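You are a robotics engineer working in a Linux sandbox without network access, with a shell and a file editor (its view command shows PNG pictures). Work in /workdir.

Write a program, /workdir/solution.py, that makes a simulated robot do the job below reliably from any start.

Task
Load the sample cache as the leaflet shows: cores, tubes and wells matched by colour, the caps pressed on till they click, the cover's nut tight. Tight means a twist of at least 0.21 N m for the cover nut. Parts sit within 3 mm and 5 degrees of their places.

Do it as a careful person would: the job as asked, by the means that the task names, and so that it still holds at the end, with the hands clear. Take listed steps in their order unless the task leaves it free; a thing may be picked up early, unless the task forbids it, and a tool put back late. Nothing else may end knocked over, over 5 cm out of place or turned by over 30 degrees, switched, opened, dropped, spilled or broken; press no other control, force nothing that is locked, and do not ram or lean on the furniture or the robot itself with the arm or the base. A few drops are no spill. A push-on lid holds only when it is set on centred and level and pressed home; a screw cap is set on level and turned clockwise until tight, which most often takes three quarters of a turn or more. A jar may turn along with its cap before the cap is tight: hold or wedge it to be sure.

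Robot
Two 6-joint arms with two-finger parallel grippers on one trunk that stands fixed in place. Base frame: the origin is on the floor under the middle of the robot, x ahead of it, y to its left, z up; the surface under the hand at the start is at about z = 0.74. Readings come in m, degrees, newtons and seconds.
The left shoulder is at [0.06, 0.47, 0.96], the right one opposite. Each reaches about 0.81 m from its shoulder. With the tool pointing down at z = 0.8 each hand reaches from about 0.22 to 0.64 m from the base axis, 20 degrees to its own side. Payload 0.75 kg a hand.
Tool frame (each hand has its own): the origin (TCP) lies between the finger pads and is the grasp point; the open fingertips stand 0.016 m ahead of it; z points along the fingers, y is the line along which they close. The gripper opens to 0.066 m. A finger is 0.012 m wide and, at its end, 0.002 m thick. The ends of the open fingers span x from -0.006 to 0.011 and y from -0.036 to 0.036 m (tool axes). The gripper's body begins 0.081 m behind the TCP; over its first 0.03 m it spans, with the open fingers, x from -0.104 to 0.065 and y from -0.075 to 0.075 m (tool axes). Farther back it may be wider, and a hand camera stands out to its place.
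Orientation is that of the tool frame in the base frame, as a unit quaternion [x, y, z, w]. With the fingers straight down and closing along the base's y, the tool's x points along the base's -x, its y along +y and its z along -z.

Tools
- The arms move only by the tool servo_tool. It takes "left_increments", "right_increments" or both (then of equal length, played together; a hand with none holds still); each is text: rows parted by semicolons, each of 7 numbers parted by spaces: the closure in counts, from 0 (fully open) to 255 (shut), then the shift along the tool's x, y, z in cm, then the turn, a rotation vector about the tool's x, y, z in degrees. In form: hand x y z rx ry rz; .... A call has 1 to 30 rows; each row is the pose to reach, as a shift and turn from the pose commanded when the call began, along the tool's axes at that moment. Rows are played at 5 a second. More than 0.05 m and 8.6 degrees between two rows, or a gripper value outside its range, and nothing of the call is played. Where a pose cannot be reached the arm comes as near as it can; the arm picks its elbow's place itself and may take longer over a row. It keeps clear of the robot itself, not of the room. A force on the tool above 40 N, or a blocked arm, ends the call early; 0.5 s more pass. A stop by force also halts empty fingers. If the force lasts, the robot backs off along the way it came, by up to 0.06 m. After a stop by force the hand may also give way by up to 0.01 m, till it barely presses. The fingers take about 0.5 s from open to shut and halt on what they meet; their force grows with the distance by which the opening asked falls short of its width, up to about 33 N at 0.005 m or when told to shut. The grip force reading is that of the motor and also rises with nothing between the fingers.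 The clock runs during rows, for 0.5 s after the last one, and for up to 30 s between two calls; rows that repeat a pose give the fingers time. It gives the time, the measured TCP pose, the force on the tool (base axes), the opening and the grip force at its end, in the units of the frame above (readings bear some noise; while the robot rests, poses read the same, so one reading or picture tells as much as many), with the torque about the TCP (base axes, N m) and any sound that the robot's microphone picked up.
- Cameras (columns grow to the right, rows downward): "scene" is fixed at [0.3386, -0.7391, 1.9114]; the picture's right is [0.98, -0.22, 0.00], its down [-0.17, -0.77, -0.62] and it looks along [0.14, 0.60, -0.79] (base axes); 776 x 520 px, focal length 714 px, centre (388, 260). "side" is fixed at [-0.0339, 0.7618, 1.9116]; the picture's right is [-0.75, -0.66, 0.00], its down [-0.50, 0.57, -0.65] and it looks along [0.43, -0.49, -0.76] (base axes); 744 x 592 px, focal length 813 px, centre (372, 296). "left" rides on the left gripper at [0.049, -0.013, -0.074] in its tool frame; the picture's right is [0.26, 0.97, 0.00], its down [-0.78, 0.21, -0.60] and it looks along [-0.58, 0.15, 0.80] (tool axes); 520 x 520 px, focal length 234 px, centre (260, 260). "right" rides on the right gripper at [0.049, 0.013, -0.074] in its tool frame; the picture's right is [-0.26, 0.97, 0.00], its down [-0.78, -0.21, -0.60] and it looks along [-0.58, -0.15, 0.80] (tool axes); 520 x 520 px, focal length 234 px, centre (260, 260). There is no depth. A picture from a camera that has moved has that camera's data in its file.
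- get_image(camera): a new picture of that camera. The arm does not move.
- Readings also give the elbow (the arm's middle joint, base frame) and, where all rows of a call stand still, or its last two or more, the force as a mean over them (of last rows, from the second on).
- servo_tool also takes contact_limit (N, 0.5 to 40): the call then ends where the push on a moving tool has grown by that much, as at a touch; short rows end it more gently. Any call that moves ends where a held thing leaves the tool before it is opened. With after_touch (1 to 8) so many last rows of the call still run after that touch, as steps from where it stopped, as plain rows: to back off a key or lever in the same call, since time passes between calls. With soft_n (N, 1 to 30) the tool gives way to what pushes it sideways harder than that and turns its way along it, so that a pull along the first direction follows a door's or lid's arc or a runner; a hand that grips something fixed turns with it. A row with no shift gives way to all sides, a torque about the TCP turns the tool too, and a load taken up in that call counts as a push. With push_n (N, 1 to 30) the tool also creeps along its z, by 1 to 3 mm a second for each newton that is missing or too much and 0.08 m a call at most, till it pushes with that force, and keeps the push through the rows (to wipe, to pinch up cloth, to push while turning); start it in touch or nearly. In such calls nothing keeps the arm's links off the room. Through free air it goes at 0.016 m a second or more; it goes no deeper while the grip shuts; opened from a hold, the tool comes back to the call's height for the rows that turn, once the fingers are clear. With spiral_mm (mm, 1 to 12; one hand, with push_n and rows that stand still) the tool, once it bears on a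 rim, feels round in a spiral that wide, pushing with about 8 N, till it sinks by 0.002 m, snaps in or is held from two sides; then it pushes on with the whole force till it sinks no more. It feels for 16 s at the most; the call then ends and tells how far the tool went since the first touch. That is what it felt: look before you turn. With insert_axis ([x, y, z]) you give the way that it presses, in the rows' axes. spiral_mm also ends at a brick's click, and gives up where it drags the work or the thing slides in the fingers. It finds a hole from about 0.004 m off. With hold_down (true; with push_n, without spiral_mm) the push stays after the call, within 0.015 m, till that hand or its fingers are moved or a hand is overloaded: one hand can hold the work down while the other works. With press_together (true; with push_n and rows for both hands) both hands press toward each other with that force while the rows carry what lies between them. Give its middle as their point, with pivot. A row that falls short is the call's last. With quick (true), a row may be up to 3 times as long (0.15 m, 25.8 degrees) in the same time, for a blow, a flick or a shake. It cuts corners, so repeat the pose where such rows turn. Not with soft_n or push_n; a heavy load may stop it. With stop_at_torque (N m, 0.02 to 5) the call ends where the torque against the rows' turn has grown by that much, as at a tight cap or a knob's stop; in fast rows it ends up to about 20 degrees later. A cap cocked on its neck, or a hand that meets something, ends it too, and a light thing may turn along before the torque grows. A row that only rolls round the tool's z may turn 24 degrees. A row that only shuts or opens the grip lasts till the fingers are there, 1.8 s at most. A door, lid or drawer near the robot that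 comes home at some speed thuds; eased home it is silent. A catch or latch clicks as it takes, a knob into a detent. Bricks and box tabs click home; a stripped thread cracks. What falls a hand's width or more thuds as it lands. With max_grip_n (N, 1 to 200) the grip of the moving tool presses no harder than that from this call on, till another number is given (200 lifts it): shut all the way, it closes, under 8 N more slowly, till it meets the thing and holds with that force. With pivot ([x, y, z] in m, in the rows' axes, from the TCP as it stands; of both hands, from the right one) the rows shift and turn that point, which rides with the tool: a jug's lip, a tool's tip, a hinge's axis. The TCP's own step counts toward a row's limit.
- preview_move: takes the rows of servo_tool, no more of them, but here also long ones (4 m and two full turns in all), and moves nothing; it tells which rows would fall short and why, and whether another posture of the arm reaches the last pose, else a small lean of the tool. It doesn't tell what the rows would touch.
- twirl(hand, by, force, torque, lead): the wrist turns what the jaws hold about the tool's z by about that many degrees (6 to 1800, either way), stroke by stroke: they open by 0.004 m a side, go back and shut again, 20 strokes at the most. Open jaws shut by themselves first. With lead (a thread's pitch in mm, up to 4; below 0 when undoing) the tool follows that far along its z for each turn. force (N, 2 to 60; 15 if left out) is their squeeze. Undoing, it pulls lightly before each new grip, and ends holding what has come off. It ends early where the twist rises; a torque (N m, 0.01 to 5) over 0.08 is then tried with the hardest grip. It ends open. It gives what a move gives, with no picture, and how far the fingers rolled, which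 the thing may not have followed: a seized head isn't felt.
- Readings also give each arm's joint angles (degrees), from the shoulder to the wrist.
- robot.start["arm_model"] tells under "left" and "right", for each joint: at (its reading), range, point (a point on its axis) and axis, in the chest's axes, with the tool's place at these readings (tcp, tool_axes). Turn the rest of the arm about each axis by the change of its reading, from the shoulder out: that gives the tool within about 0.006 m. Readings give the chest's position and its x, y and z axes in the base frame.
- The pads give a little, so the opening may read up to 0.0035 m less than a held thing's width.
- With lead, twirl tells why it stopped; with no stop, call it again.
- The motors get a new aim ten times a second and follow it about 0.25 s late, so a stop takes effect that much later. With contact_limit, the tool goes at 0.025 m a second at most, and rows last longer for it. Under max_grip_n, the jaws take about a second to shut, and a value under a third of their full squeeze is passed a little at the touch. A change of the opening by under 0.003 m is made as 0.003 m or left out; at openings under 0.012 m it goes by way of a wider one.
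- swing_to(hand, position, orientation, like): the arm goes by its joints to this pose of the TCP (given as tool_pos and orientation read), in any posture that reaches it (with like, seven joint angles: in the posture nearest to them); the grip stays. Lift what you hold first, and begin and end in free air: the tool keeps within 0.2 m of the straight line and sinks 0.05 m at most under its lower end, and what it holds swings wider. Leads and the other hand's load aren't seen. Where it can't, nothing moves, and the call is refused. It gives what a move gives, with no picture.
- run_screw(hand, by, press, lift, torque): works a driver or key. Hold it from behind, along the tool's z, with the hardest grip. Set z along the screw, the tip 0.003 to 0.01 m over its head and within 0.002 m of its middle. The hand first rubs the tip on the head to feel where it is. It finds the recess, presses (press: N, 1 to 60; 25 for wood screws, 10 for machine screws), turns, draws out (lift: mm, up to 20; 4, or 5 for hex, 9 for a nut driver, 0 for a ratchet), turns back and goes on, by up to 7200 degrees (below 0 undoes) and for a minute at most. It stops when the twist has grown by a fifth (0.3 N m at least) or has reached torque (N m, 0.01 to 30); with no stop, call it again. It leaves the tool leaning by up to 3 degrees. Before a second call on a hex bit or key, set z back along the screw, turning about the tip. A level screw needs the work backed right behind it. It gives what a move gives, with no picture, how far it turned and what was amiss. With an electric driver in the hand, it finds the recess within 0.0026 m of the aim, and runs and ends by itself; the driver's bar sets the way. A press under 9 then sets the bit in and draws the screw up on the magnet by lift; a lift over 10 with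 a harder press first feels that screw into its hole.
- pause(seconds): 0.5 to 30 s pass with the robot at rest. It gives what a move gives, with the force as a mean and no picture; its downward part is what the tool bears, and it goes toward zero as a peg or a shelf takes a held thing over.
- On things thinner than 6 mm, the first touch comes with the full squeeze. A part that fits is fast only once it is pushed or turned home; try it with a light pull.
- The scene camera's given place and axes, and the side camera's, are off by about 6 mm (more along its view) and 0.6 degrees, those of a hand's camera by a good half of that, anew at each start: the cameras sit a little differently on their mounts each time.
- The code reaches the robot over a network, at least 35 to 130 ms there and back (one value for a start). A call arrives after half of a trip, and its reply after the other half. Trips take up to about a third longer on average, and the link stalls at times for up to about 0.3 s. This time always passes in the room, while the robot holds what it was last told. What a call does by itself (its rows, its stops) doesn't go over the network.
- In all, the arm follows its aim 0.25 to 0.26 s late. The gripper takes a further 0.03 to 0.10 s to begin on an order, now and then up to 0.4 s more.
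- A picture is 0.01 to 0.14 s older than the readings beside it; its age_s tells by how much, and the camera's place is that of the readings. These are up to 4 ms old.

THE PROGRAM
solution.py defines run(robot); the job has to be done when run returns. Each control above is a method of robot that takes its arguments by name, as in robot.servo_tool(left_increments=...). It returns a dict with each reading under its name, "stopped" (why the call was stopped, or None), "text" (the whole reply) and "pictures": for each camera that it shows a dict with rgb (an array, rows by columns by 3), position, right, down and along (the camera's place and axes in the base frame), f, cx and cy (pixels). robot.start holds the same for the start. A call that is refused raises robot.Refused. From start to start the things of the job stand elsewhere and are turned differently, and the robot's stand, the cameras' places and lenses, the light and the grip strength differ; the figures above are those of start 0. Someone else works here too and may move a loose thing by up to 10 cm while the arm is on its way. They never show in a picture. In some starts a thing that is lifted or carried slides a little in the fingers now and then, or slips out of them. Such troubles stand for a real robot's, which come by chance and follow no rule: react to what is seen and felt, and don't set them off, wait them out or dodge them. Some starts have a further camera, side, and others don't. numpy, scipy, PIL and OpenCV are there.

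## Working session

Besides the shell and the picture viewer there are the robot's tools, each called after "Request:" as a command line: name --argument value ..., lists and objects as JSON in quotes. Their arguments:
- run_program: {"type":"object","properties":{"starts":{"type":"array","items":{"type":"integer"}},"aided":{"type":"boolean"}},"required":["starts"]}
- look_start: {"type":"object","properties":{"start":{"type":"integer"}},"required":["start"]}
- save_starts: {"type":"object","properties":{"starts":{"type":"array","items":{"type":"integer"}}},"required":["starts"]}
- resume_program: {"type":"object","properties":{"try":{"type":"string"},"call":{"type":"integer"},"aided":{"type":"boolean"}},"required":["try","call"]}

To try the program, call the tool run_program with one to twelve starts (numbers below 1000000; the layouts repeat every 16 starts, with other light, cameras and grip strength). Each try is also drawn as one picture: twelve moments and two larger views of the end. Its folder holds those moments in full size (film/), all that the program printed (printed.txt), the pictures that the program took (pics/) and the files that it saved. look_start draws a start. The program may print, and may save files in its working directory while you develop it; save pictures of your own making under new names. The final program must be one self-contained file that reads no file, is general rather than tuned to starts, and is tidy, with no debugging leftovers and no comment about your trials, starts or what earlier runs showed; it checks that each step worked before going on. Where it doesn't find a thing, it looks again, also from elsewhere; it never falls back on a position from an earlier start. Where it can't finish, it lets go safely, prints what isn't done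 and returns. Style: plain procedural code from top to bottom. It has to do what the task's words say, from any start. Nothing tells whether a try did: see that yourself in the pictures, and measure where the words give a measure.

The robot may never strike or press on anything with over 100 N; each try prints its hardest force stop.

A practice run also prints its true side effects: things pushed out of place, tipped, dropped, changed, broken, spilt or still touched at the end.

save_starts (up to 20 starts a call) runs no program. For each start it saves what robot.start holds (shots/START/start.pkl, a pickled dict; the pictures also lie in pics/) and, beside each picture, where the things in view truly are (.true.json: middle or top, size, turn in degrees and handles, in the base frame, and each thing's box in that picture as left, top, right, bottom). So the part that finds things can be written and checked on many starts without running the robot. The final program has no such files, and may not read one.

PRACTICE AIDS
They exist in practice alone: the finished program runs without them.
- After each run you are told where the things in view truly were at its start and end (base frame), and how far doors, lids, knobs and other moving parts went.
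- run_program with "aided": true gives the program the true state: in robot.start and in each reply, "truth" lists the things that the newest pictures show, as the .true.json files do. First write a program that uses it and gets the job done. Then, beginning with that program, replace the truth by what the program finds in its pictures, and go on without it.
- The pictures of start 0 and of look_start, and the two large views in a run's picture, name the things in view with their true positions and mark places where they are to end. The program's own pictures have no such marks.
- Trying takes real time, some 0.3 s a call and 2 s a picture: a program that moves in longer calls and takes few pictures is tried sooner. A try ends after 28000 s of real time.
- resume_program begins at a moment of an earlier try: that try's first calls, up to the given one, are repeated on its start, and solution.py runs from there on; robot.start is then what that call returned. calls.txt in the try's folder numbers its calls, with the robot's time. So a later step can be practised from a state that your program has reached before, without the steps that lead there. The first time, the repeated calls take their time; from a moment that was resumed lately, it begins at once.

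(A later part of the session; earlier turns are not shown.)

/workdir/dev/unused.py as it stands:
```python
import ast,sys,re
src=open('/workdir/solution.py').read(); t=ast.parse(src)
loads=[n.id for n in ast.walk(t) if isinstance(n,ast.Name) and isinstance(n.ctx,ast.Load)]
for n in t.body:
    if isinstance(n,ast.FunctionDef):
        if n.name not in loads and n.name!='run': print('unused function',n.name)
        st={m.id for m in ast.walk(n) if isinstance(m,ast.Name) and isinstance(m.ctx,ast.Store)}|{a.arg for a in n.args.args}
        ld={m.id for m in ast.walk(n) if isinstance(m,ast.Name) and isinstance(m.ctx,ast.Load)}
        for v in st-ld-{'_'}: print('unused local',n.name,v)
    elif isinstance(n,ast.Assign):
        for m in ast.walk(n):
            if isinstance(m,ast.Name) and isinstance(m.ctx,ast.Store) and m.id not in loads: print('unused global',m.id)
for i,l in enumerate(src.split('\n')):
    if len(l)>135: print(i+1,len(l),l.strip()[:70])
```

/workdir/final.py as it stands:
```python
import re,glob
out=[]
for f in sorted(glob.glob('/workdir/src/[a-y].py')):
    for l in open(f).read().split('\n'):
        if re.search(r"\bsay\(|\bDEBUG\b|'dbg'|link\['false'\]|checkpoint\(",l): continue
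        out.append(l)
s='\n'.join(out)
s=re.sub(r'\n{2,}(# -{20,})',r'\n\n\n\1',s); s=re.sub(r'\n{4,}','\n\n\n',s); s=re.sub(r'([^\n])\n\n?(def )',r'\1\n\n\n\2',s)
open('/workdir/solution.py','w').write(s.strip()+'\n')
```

```bash
cd /workdir; grep -n "NOTE\|LOST\|BLOCKED\|  !" runs/025_start828/out.txt | cut -c1-160; python3 final.py; python3 -m py_compile solution.py; wc -l solution.py; python3 dev/unused.py; cat src/f.py
```

```text
23:  NOTE forced skew tube 52 False
39:  NOTE base unseen from above 261
54:  NOTE forced skew tube 40 False
72:  NOTE base unseen from above 324
221:  ! 629 servo_tool stopped in row 6 (right hand): the held thing left the tool; the commanded pose is now the measured one
222:  LOST 0.0
307:  ! 846 servo_tool stopped in row 15 (left hand): the torque grew by the amount asked; the commanded pose is now the measured one
1784 solution.py


# ---------------------------------------------------------------- finding the parts

# With the table's colour set to TABLE_RGB, a mark is a few ranges of log red to green, log blue to green and log light.
TABLE_RGB = np.array([108, 130, 112])
MARKS = {"table": [((-0.38, -0.07), (-0.33, 0.03), (3.6, 5.6))],
         "wood": [((0.08, 0.42), (-0.9, -0.22), (3.9, 9))],
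         "pale": [((-0.09, 0.12), (-0.26, 0.14), (4.4, 9))],
         "black": [((-0.1, 0.12), (-0.22, 0.14), (0, 4.7)), ((-0.15, 0.45), (-0.7, 0.14), (0, 4.05)),
                   ((-0.35, 0), (-0.38, 0.14), (0, 3.6))],
         "green": [((-1.3, -0.1), (-1.1, -0.4), (3.2, 9))],
         "red": [((0.62, 2), (-1, -0.1), (3.2, 4.65))],
         "brass": [((-0.1, 0.6), (-3, -0.9), (3.2, 9))],
         "blue": [((-0.9, -0.25), (0.3, 1), (3.8, 9))]}

# The coloured stretch of each kind: radius, bottom, top.
PAINTED = {kind: np.array(row) * MM for kind, row in {
    "tube": (9.6, 0, 59.3), "core": (5.8, 0, 58), "cap": (12, 0, 23.8),
    "spacer": (7.9, 0, 61.3), "cover": (12.5, 4, 16.3), "nut": (15.5, 4, 16)}.items()}

# Test points on a cylinder's picture: shares of its half length, of its radius sideways and lengthways, and of a margin likewise.
ON_FLANK = [(a, b, -np.sqrt(1 - b * b), 0, 0) for a in (-0.85, -0.42, 0, 0.42, 0.85) for b in (-0.62, 0, 0.62)]
ON_END = [(1, 0.68 * np.cos(angle), 0.68 * np.sin(angle), 0, 0) for angle in np.arange(0, 360, 60) * DEG]
BESIDE = ([(a, s, 0, s, 0) for a in (-0.8, -0.27, 0.27, 0.8) for s in (-1, 1)]
          + [(s, b, 0.9 * s, 0, s) for s in (-1, 1) for b in (-0.4, 0.4)])

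# Pairs of points inside of a cap's rim and on it, at the open and at the closed end.
CAP_ENDS = np.array([[z * UP + radius * MM * spin[:, 0] for spin in SPINS[::2] for radius in (7, 10)] for z in (0, LENGTH["cap"])])
PIXEL_SHIFTS = plan_grid((-1, -1), (1.1, 1.1), 0.5).reshape(-1, 1, 1, 2)


def balance(views):
    """Set each camera's colour balance by the table."""
    points = np.insert(plan_grid((0.25, -0.3), (0.68, 0.3), 5 * MM), 2, TABLE_Z, -1)
    for hand in HANDS:
        seen = np.vstack([sample(view["rgb"], project(view, points))[sample(view["free"], project(view, points)) > 0.99]
                          for view in views if view["hand"] == hand])
        arm[hand]["gain"] = TABLE_RGB / np.median(seen[(seen[:, 1] > 1.05 * seen[:, 0]) & (seen[:, 1] > seen[:, 2])], 0)


def marked(view, mark, pixels):
    """How well these pixels have the colour of this mark, from 0 to 1."""
    if mark not in view:
        smooth = cv2.GaussianBlur(view["rgb"].astype(np.float32), (0, 0), 0.6)
        r, g, b = np.moveaxis(np.log(smooth * arm[view["hand"]]["gain"] + 8), -1, 0)
        tones, softness = (r - g, b - g, (r + g + b) / 3), (0.07, 0.12, 0.35)
        inside = [[np.minimum(tone - low, high - tone) / soft for tone, (low, high), soft in zip(tones, ranges, softness)]
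                  for ranges in MARKS[mark]]
        view[mark] = (np.clip(0.5 + np.min(inside, 1).max(0), 0, 1) * view["free"] * 255).astype(np.uint8)
    return sample(view[mark], pixels) / 255


def mark_of(part):
    return part["colour"] or {"cap": "pale", "spacer": "brass", "cover": "blue", "nut": "black"}[part["kind"]]


def map_ground(views):
    """Note where bare table and where wood shows; of the two wooden things, the narrow one is the higher."""
    grid = plan_grid(MAP_LOW, MAP_HIGH, MAP_CELL)
    table, wood, seen = np.zeros((3,) + grid.shape[:2])
    for view in views:
        table += marked(view, "table", project(view, np.insert(grid, 2, TABLE_Z, -1))) > 0.7
        pixels = project(view, np.insert(grid, 2, BOARD_Z, -1))
        wood += marked(view, "wood", pixels)
        seen += sample(view["free"], pixels)
    table = table >= np.where(seen > 3.5, 2, 1)
    labels, count = ndimage.label(ndimage.binary_opening((wood > 0.45 * seen) & ~table, iterations=2))
    ground = np.where(table, TABLE_Z, np.nan)
    for label in range(1, count + 1):
        cells = np.argwhere(labels == label)[:, ::-1].astype(np.int32)
        if len(cells) * MAP_CELL ** 2 > 0.009:
            area = cv2.fillConvexPoly(np.zeros(table.shape, np.uint8), cv2.convexHull(cells), 1)
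            ground[(area > 0) & ~table] = HOLDER_Z if min(cv2.minAreaRect(cells)[1]) * MAP_CELL < 0.165 else BOARD_Z
    room["unknown"] = np.isnan(ground)
    room["ground"] = ground[tuple(ndimage.distance_transform_edt(room["unknown"], return_indices=True)[1])]
    room["floor"] = room["ground"]


def map_heaps():
    """What is neither ground nor a known thing is taken for a heap that rises from its edge."""
    grid = plan_grid(MAP_LOW, MAP_HIGH, MAP_CELL)
    for body, p, axes in bodies():
        for z in (0.005, 0.015, 0.025):
            room["unknown"] &= distance_to(np.insert(grid, 2, TABLE_Z + z, -1), body, p, axes) > 4 * MM
    depth = ndimage.distance_transform_edt(ndimage.binary_opening(np.pad(room["unknown"], 9, "edge"), iterations=2))[9:-9, 9:-9]
    room["floor"] = np.maximum(ndimage.maximum_filter(room["ground"], 3), TABLE_Z + np.minimum(1.5 * depth * MAP_CELL, 0.09))
    room["floor"][grid[..., 0] < PLATFORM_X] = PLATFORM_Z


def mask_known(views, skip=None):
    """Give each view a mask of the pixels that no known thing explains."""
    for view in views:
        view["open"] = view["free"].copy()
        for body, p, axes in bodies(skip):
            for piece in body[1:] if body is BODIES["cover"] else body:
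                corners = p + body_points([piece + [0, 0, 1.5 * MM, 0, 1.5 * MM]]) @ axes.T
                if ((corners - view["eye"]) @ view["axes"][:, 2]).min() > 0.02:
                    cv2.fillConvexPoly(view["open"], cv2.convexHull(np.rint(project(view, corners)).astype(np.int32)), 0)


def blobs(views, marks, low, high):
    """For each mark, the places between two corners where the views agree on a small patch of it."""
    cell = 4 * MM
    grid = np.stack(np.meshgrid(*[np.arange(a, b, cell) for a, b in zip(low, high)], indexing="ij"), -1)
    totals, seen = np.zeros((len(marks),) + grid.shape[:3], np.float32), 1
    for view in views:
        pixels = project(view, grid).astype(np.float32)
        shown = sample(view["open"], pixels)
        seen = seen + shown
        for total, mark in zip(totals, marks):
            total += marked(view, mark, pixels) * shown
    found = {}
    for total, mark in zip(totals, marks):
        share = total / seen
        patch = ndimage.gaussian_filter(share, 0.8) - ndimage.uniform_filter(share, (15, 15, 1))
        peaks = (patch == ndimage.maximum_filter(patch, (7, 7, 15))) & (patch > 0.15)
        found[mark] = grid[peaks][np.argsort(-patch[peaks])][:6]
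    return found


def likeness(views, part, middles, directions):
    """For many poses at once: how much more the part's colour shows inside its outline than outside."""
    radius, bottom, top = PAINTED[part["kind"]]
    a, b, c, d, e = np.array(ON_FLANK + ON_END + BESIDE).T[:, None, :, None]
    total, seen = 0, 0.25
    for view in views:
        sight = unit(view["eye"] - middles)
        slant = (sight * directions).sum(1, keepdims=True)
        toward, slant = directions * np.copysign(1, slant), np.abs(slant)
        side = unit(np.cross(toward, sight) + 1e-9)
        spine = middles[:, None] + a * (top - bottom) / 2 * toward[:, None]
        pixels = project(view, spine + (b * radius + d * 3 * MM) * side[:, None]
                         + (c * radius * slant[:, None] + e * 3 * MM) * np.cross(sight, side)[:, None])
        shown = sample(view["open"], pixels) * ~sunk(spine, view["eye"])
        values = marked(view, mark_of(part), pixels) * shown
        values, shown = (np.array([piece.mean(1) for piece in np.split(x, [len(ON_FLANK), -len(BESIDE)], 1)]) for x in (values, shown))
        flank, end = 2 * (top - bottom) * np.sqrt(1.001 - slant[:, 0] ** 2), np.pi * radius * slant[:, 0]
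        inside, share = ((flank * x[0] + end * x[1] * (part["kind"] != "tube")) / (flank + end) for x in (values, shown))
        weight = share * shown[2] * (0.25 / np.linalg.norm(view["eye"] - middles, axis=1)) ** 2
        total, seen = total + weight * (inside / (share + 0.05) - values[2] / (shown[2] + 0.05)), seen + weight
    return total / seen


def nearest_views(views, p, count):
    showing = [view for view in views if sample(view["free"], project(view, p)[None])[0] > 0.9]
    return sorted(showing, key=lambda view: np.linalg.norm(view["eye"] - p))[:count]


def best_likeness(views, part, place, flat=False):
    """The resting pose near a place that looks most like the part, standing if in doubt: likeness, middle and direction."""
    chance = np.random.default_rng(0)
    radius, bottom, top = PAINTED[part["kind"]]
    views, found = nearest_views(views, place, 7), [(0, place, UP)]
    for tilt in (0, 1) if views else ():
        middles, directions = place[None], UP[None]
        for shift, swerve in ((0.008, 5), (0.005, 0.25), (0.003, 0.12), (0.0015, 0.06)):
            picks = chance.integers(len(middles), size=400 if tilt else 120)
            directions = unit(directions[picks] + tilt * swerve * chance.normal(size=(len(picks), 3)))
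            middles = middles[picks] + shift * (chance.normal(size=(len(picks), 3)) + chance.normal(size=(len(picks), 1)) * directions)
            under = np.abs(directions[:, 2]) * (top + bottom) / 2 + radius * np.hypot(*directions[:, :2].T)
            rest = floor_at(middles) + 2 * MM if tilt else np.minimum(floor_at(middles, "ground"), BOARD_Z)
            middles[:, 2] = np.clip(middles[:, 2], TABLE_Z + under, rest + under)
            scores = likeness(views, part, middles, directions) - flat * (np.abs(directions[:, 2]) > 0.6)
            best = np.argsort(-scores)[:12]
            middles, directions = middles[best], directions[best]
        found.append((scores[best[0]] - 0.06 * tilt, middles[0], directions[0]))
    return max(found, key=lambda entry: entry[0])


def right_way_round(views, part, p, axes):
    """From -1 to 1: whether a tube's pale neck, or the step in light from a cap's rim to its inside, is at the proper end."""
    if part["kind"] not in ("tube", "cap"):
        return 0
    total, seen = np.zeros(2), np.full(2, 0.2)
    for view in views:
        sight = unit(view["eye"] - p) @ axes
        if part["kind"] == "tube":
            front = [9 * MM * about_z(angle * DEG) @ unit(sight * [1, 1, 0]) for angle in (-35, -12, 12, 35)]
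            points = p + np.array([[z * MM * UP + out for z in zs for out in front] for zs in ((63, 67), (3, 7))]) @ axes.T
            signs, weights = marked(view, "pale", project(view, points)).mean(1), np.full(2, min(np.hypot(*sight[:2]), 0.7) ** 2)
        else:
            points = p + CAP_ENDS @ axes.T
            light = np.log(sample(view["rgb"], project(view, points) + PIXEL_SHIFTS).mean(-1) + 8)
            steps = np.median(np.abs(light[..., ::2] - light[..., 1::2]), -1).min(0) * np.linalg.norm(view["eye"] - p) ** 0.5
            signs, weights = np.clip(np.log(steps / 0.031 + 1e-9), -0.5, 0.5), np.clip(np.array([-1, 1]) * sight[2] - 0.2, 0, 0.5)
        shown = sample(view["free"], project(view, points)) * ~sunk(points, view["eye"])
        weights *= shown.mean(1) > (0.99 if part["kind"] == "tube" else 0.75)
        total, seen = total + weights * signs, seen + weights
    return (total / seen) @ [1, -1]


def fit_shape(views, part, p, axes, spread, reaches):
    """Fit a part's outline where the other things do not hide it; the cover's disc is clear."""
    blocks = [(body[1:] if body is BODIES["cover"] else body, place, turned) for body, place, turned in bodies(part)]
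    fit = fit_edges(views, SHAPES[part["kind"]], p, axes, spread, reaches, blocks)
    fit["score"] = fit["support"] * fit["count"] / (fit["count"] + 10) + 0.3 * right_way_round(views, part, fit["p"], fit["axes"])
    return fit


def fit_loose(views, part, p, axes, shift, reaches):
    """Fit a part that rests somewhere; a tall one that stands is taken to stand nearly plumb."""
    stands = abs(axes[2, 2]) > np.cos(4 * DEG) and LENGTH[part["kind"]] > 0.02
    tilt = np.eye(3) * (0.7 if stands else 7) * DEG
    spread = np.block([[np.diag([shift, shift, 2 * MM]), np.cross(axes[:, 2] * LENGTH[part["kind"]] / 2, tilt).T], [0 * tilt, tilt]])
    fit = fit_shape(views, part, p, axes, spread, reaches)
    fit["score"] -= 30 * max(TABLE_Z - 2 * MM - (fit["p"] + body_points(BODIES[part["kind"]]) @ fit["axes"].T)[:, 2].min(), 0)
    return fit


def settle(views, part, middle, direction):
    """The best fit of a part whose coloured stretch lies about here and about this way."""
    kind, (radius, bottom, top) = part["kind"], PAINTED[part["kind"]]
    views, direction, half = nearest_views(views, middle, 4), direction * np.copysign(1, direction[2]), (bottom + top) / 2
    ground = floor_at(middle, "ground")
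    if kind == "cap":
        starts = [(np.r_[middle[:2], ground + radius], way) for way in [UP, -UP] + [spin[:, 0] for spin in SPINS[::2]]]
    elif kind in ("cover", "nut"):
        starts = [(middle, way) for way in [UP] + [spin @ about_y(20 * DEG)[:, 2] for spin in SPINS[::6]]]
    elif direction[2] > 0.8:
        levels = [z for z in (TABLE_Z, BOARD_Z, HOLDER_Z) if z <= max(ground, BOARD_Z)]
        starts = [(np.r_[middle[:2], z + half], UP) for z in levels] + [(middle, direction)]
    else:
        ways = (direction, -direction) if kind == "tube" else (direction,)
        starts = [(middle + slide * MM * way, unit(way + pitch * UP))
                  for way in ways for slide, pitch in ((0, 0), (-5, 0), (5, 0), (0, -0.2), (0, 0.2))]
    fits = [fit_loose(views, part, place - way * half, axes_along(way), 3 * MM, (6, 4, 2.5, 1.5, 1.5)) for place, way in starts]
    return max(fits, key=lambda fit: fit["score"] + 0.04 * fit["axes"][2, 2])


def find_parts(views, low=(0.2, -0.48), high=(0.73, 0.56)):
    """Look between two corners for the parts whose place is not known, for the plainest first."""
    for least, flat in ((1.4, False), (1.2, False), (1.2, True), (1.0, False), (1.0, True)):
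        wanted = [part for part in parts if part["frame"] is None]
        if not wanted or not views:
            return
        mask_known(views)
        places = blobs(views, sorted({mark_of(part) for part in wanted}), [*low, TABLE_Z + 0.006], [*high, TABLE_Z + 0.08])
        finds = []
        for sort, part in {(part["kind"], part["colour"]): part for part in wanted}.items():
            poses = sorted((best_likeness(views, part, place, flat) for place in places[mark_of(part)]), key=lambda entry: -entry[0])
            for score, middle, direction in poses[:5 if part["kind"] == "cap" else 3]:
                if score > max(least - 1.1, 0.2):
                    fit = settle(views, part, middle, direction)
                    finds.append((score + fit["score"], fit, sort))
                    fit['dbg'] = np.array([least, score, fit['support'], score + fit['score']])
        for score, fit, sort in sorted(finds, key=lambda find: -find[0]):
            part = next((part for part in wanted if part["frame"] is None and (part["kind"], part["colour"]) == sort), None)
            middle = fit["p"] + fit["axes"][:, 2] * LENGTH[sort[0]] / 2
            apart = all(distance_to(middle, *solid) > 3 * MM for solid in bodies())
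            if DEBUG and apart: say('     cand', sort, fit['dbg'], middle * 1000, fit['axes'][:, 2], 'free' if part else '')
            if not part and apart: link['false'] = max(link.get('false', 0), score)
            if part and score > least and apart:
                part['dbg'] = fit['dbg']
                put(part, "room", fit["p"], fit["axes"])


def middle_of(part):
    p, axes = part_pose(part)
    return p + axes[:, 2] * LENGTH[part["kind"]] / 2


def refit_loose(views, part):
    """Measure a loose part anew in close views; tells whether it is still about where it was."""
    mask_known(views, part)
    score, middle, direction = best_likeness(views, part, middle_of(part))
    fit = fit_loose(views, part, part["p"], part["axes"], 4 * MM, (9, 6, 4, 2.5, 1.5, 1.5))
    other = settle(views, part, middle, direction)
    say('  refit', round(score, 2), [(round(float(f["support"]), 2), round(float(f["score"]), 2), (f["p"] - part["p"]) / MM, f["axes"][:, 2]) for f in (fit, other)])
    fit = other if other["score"] > fit["score"] + 0.06 else fit
    if fit["score"] + min(score, 0.4) < 0.8:
        return False
    put(part, "room", fit["p"], fit["axes"])
    return True


def refit_held(views, part):
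    """Measure how a part sits between the fingers, where it may have slid or swung; the last view counts most."""
    tip, tool = pose(part["frame"])
    grip, (p, axes) = tip + tool @ GRIP_POINT, part_pose(part)
    stubby = part["kind"] in ("cap", "nut")
    tilt = tool * np.array([1, 1 if stubby else 4, 1]) * DEG
    spread = np.block([[tool * np.array([2.5, 0.8, 2.5]) * MM, np.cross(tilt.T, p - grip).T], [0 * tilt, tilt]])
    fits = []
    for angle in (0, -6, 6, -12, 12, -20, 20, -30, 30):
        swung = turn(tool[:, 1] * angle * DEG)
        for slide in (0, 5, -5, -10) if abs(angle) in (0, 12) else (0,):
            foot = grip + swung @ (p - grip + slide * MM * axes[:, 2])
            fit = fit_shape(views, part, foot, swung @ axes, spread, (8, 5, 3, 2, 1.5, 1.5))
            slid = abs((fit["p"] - p) @ axes[:, 2]) / MM
            fit["score"] += 0.4 * fit["last_support"] - 0.08 * (angle != 0) - 0.025 * max(slid - 3, 0)
            fits.append(fit)
    fit = max(fits, key=lambda fit: fit["score"])
    say('  held', [f is fit for f in fits].index(True), round(float(fit["support"]), 2), fit["count"], round(float(fit["score"]), 2), round(float(fits[0]["score"]), 2), (fit["p"] - p) @ tool / MM, turn_vector(fit["axes"] @ axes.T) @ tool / DEG)
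    found = fit["support"] > 0.45 or (fit["support"] > 0.3 and fit["last_support"] > 0.45)
    if found:
        p, axes = fit["p"], fit["axes"]
        if part["kind"] == "cap" and right_way_round(views, part, p, axes) < -0.25:
            p, axes = p + axes[:, 2] * LENGTH["cap"], axes @ about_y(np.pi)
            say('  NOTE cap turned over in the hand')
        put(part, part["frame"], p, axes)
    return found
```

View /workdir/runs/025_start828/film.png

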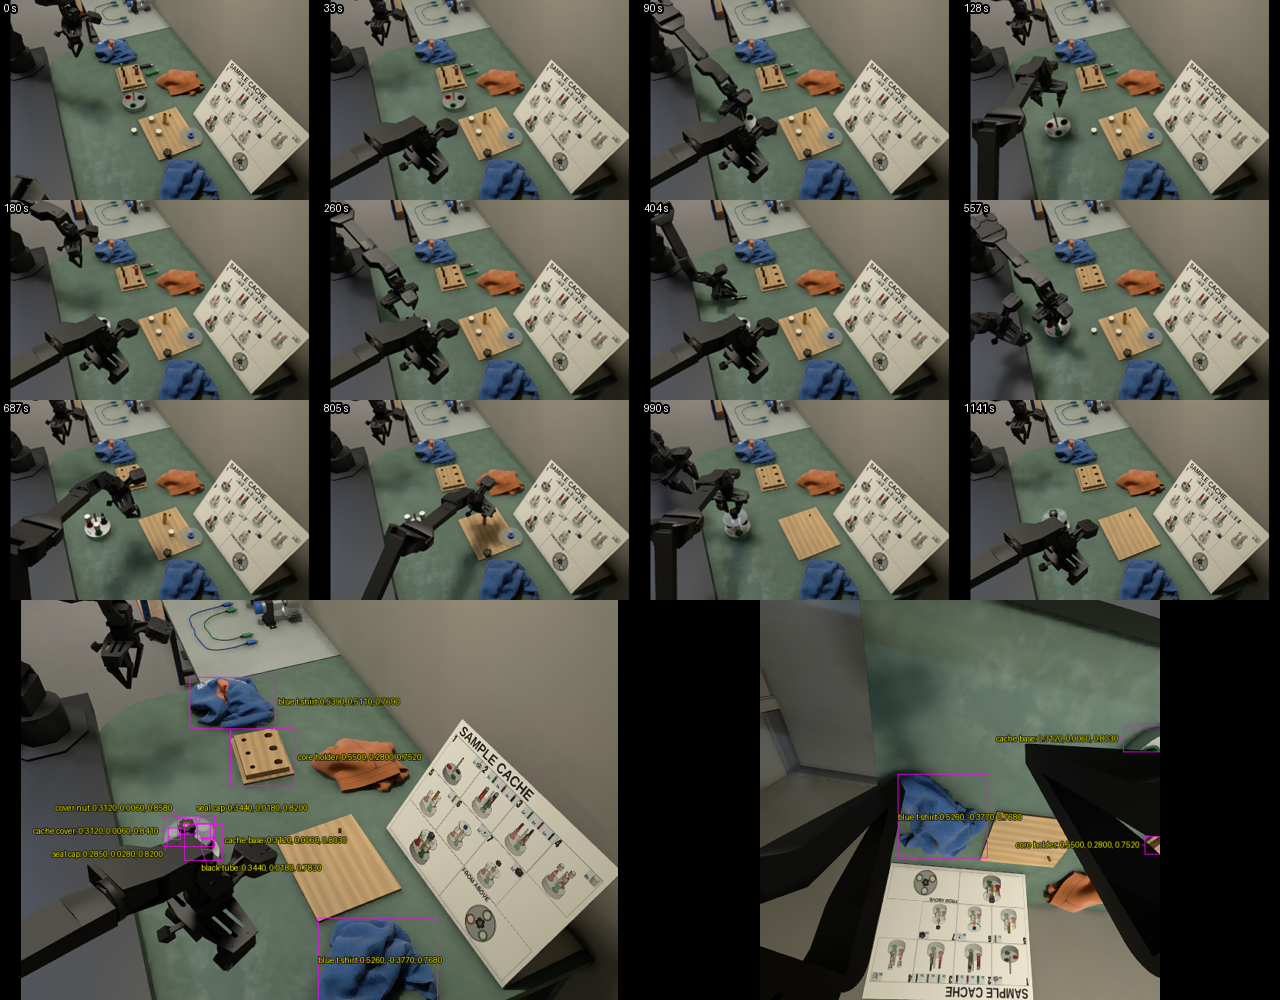

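```bash
cd /workdir; grep -n "say\|dbg\|DEBUG\|truth\|open(\|pickle\|checkpoint\|NOTE" solution.py; grep -n "^import\|^from" solution.py; cp solution.py dev/final_026.py; md5sum solution.py; cat dev/seq.py; cat dev/extra.py
```

```text
269:# A part's pose is in the "room", in a hand or on the "base", as its frame says; with no frame its place is not known.
1:import cv2
2:import numpy as np
3:from scipy import ndimage
4:from scipy.spatial import cKDTree
5:from scipy.spatial.transform import Rotation
0b418309be267c3b00c8cf4ab7e82aa2  solution.py
import sys,glob,os
for r in sorted(glob.glob('/workdir/runs/'+sys.argv[1]+'*')):
    fs=sorted(glob.glob(r+'/pics/*.png'),key=lambda f:int(os.path.basename(f).split('_')[0]))
    s=''.join(os.path.basename(f).split('_')[1][0].upper() for f in fs if 'left' in f or 'right' in f)
    print(r[-9:],len(s),'surveys',s.count('R'*9+'L'*9),s)
import sys,glob,os,re,cv2,numpy as np
rows=[]
for r in sorted(glob.glob('/workdir/runs/'+sys.argv[1]+'*')):
    fs=sorted([f for f in glob.glob(r+'/pics/*.png') if 'left' in f or 'right' in f],key=lambda f:int(os.path.basename(f).split('_')[0]))
    s=''.join(os.path.basename(f).split('_')[1][0].upper() for f in fs)
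    for m in re.finditer('R'*10+'L'*10,s):
        if m.start()>50:
            T=[]
            for f in fs[m.start()-8:m.start()]:
                im=cv2.resize(cv2.imread(f)[20:420,60:460],(200,200),interpolation=cv2.INTER_AREA); cv2.putText(im,r.split('start')[1]+' '+os.path.basename(f)[:-4],(3,14),0,0.45,(0,255,255),1); T.append(im)
            rows.append(np.hstack(T)); print(r,os.path.basename(fs[m.start()]))
cv2.imwrite('/workdir/v/a.png',np.vstack(rows))
```

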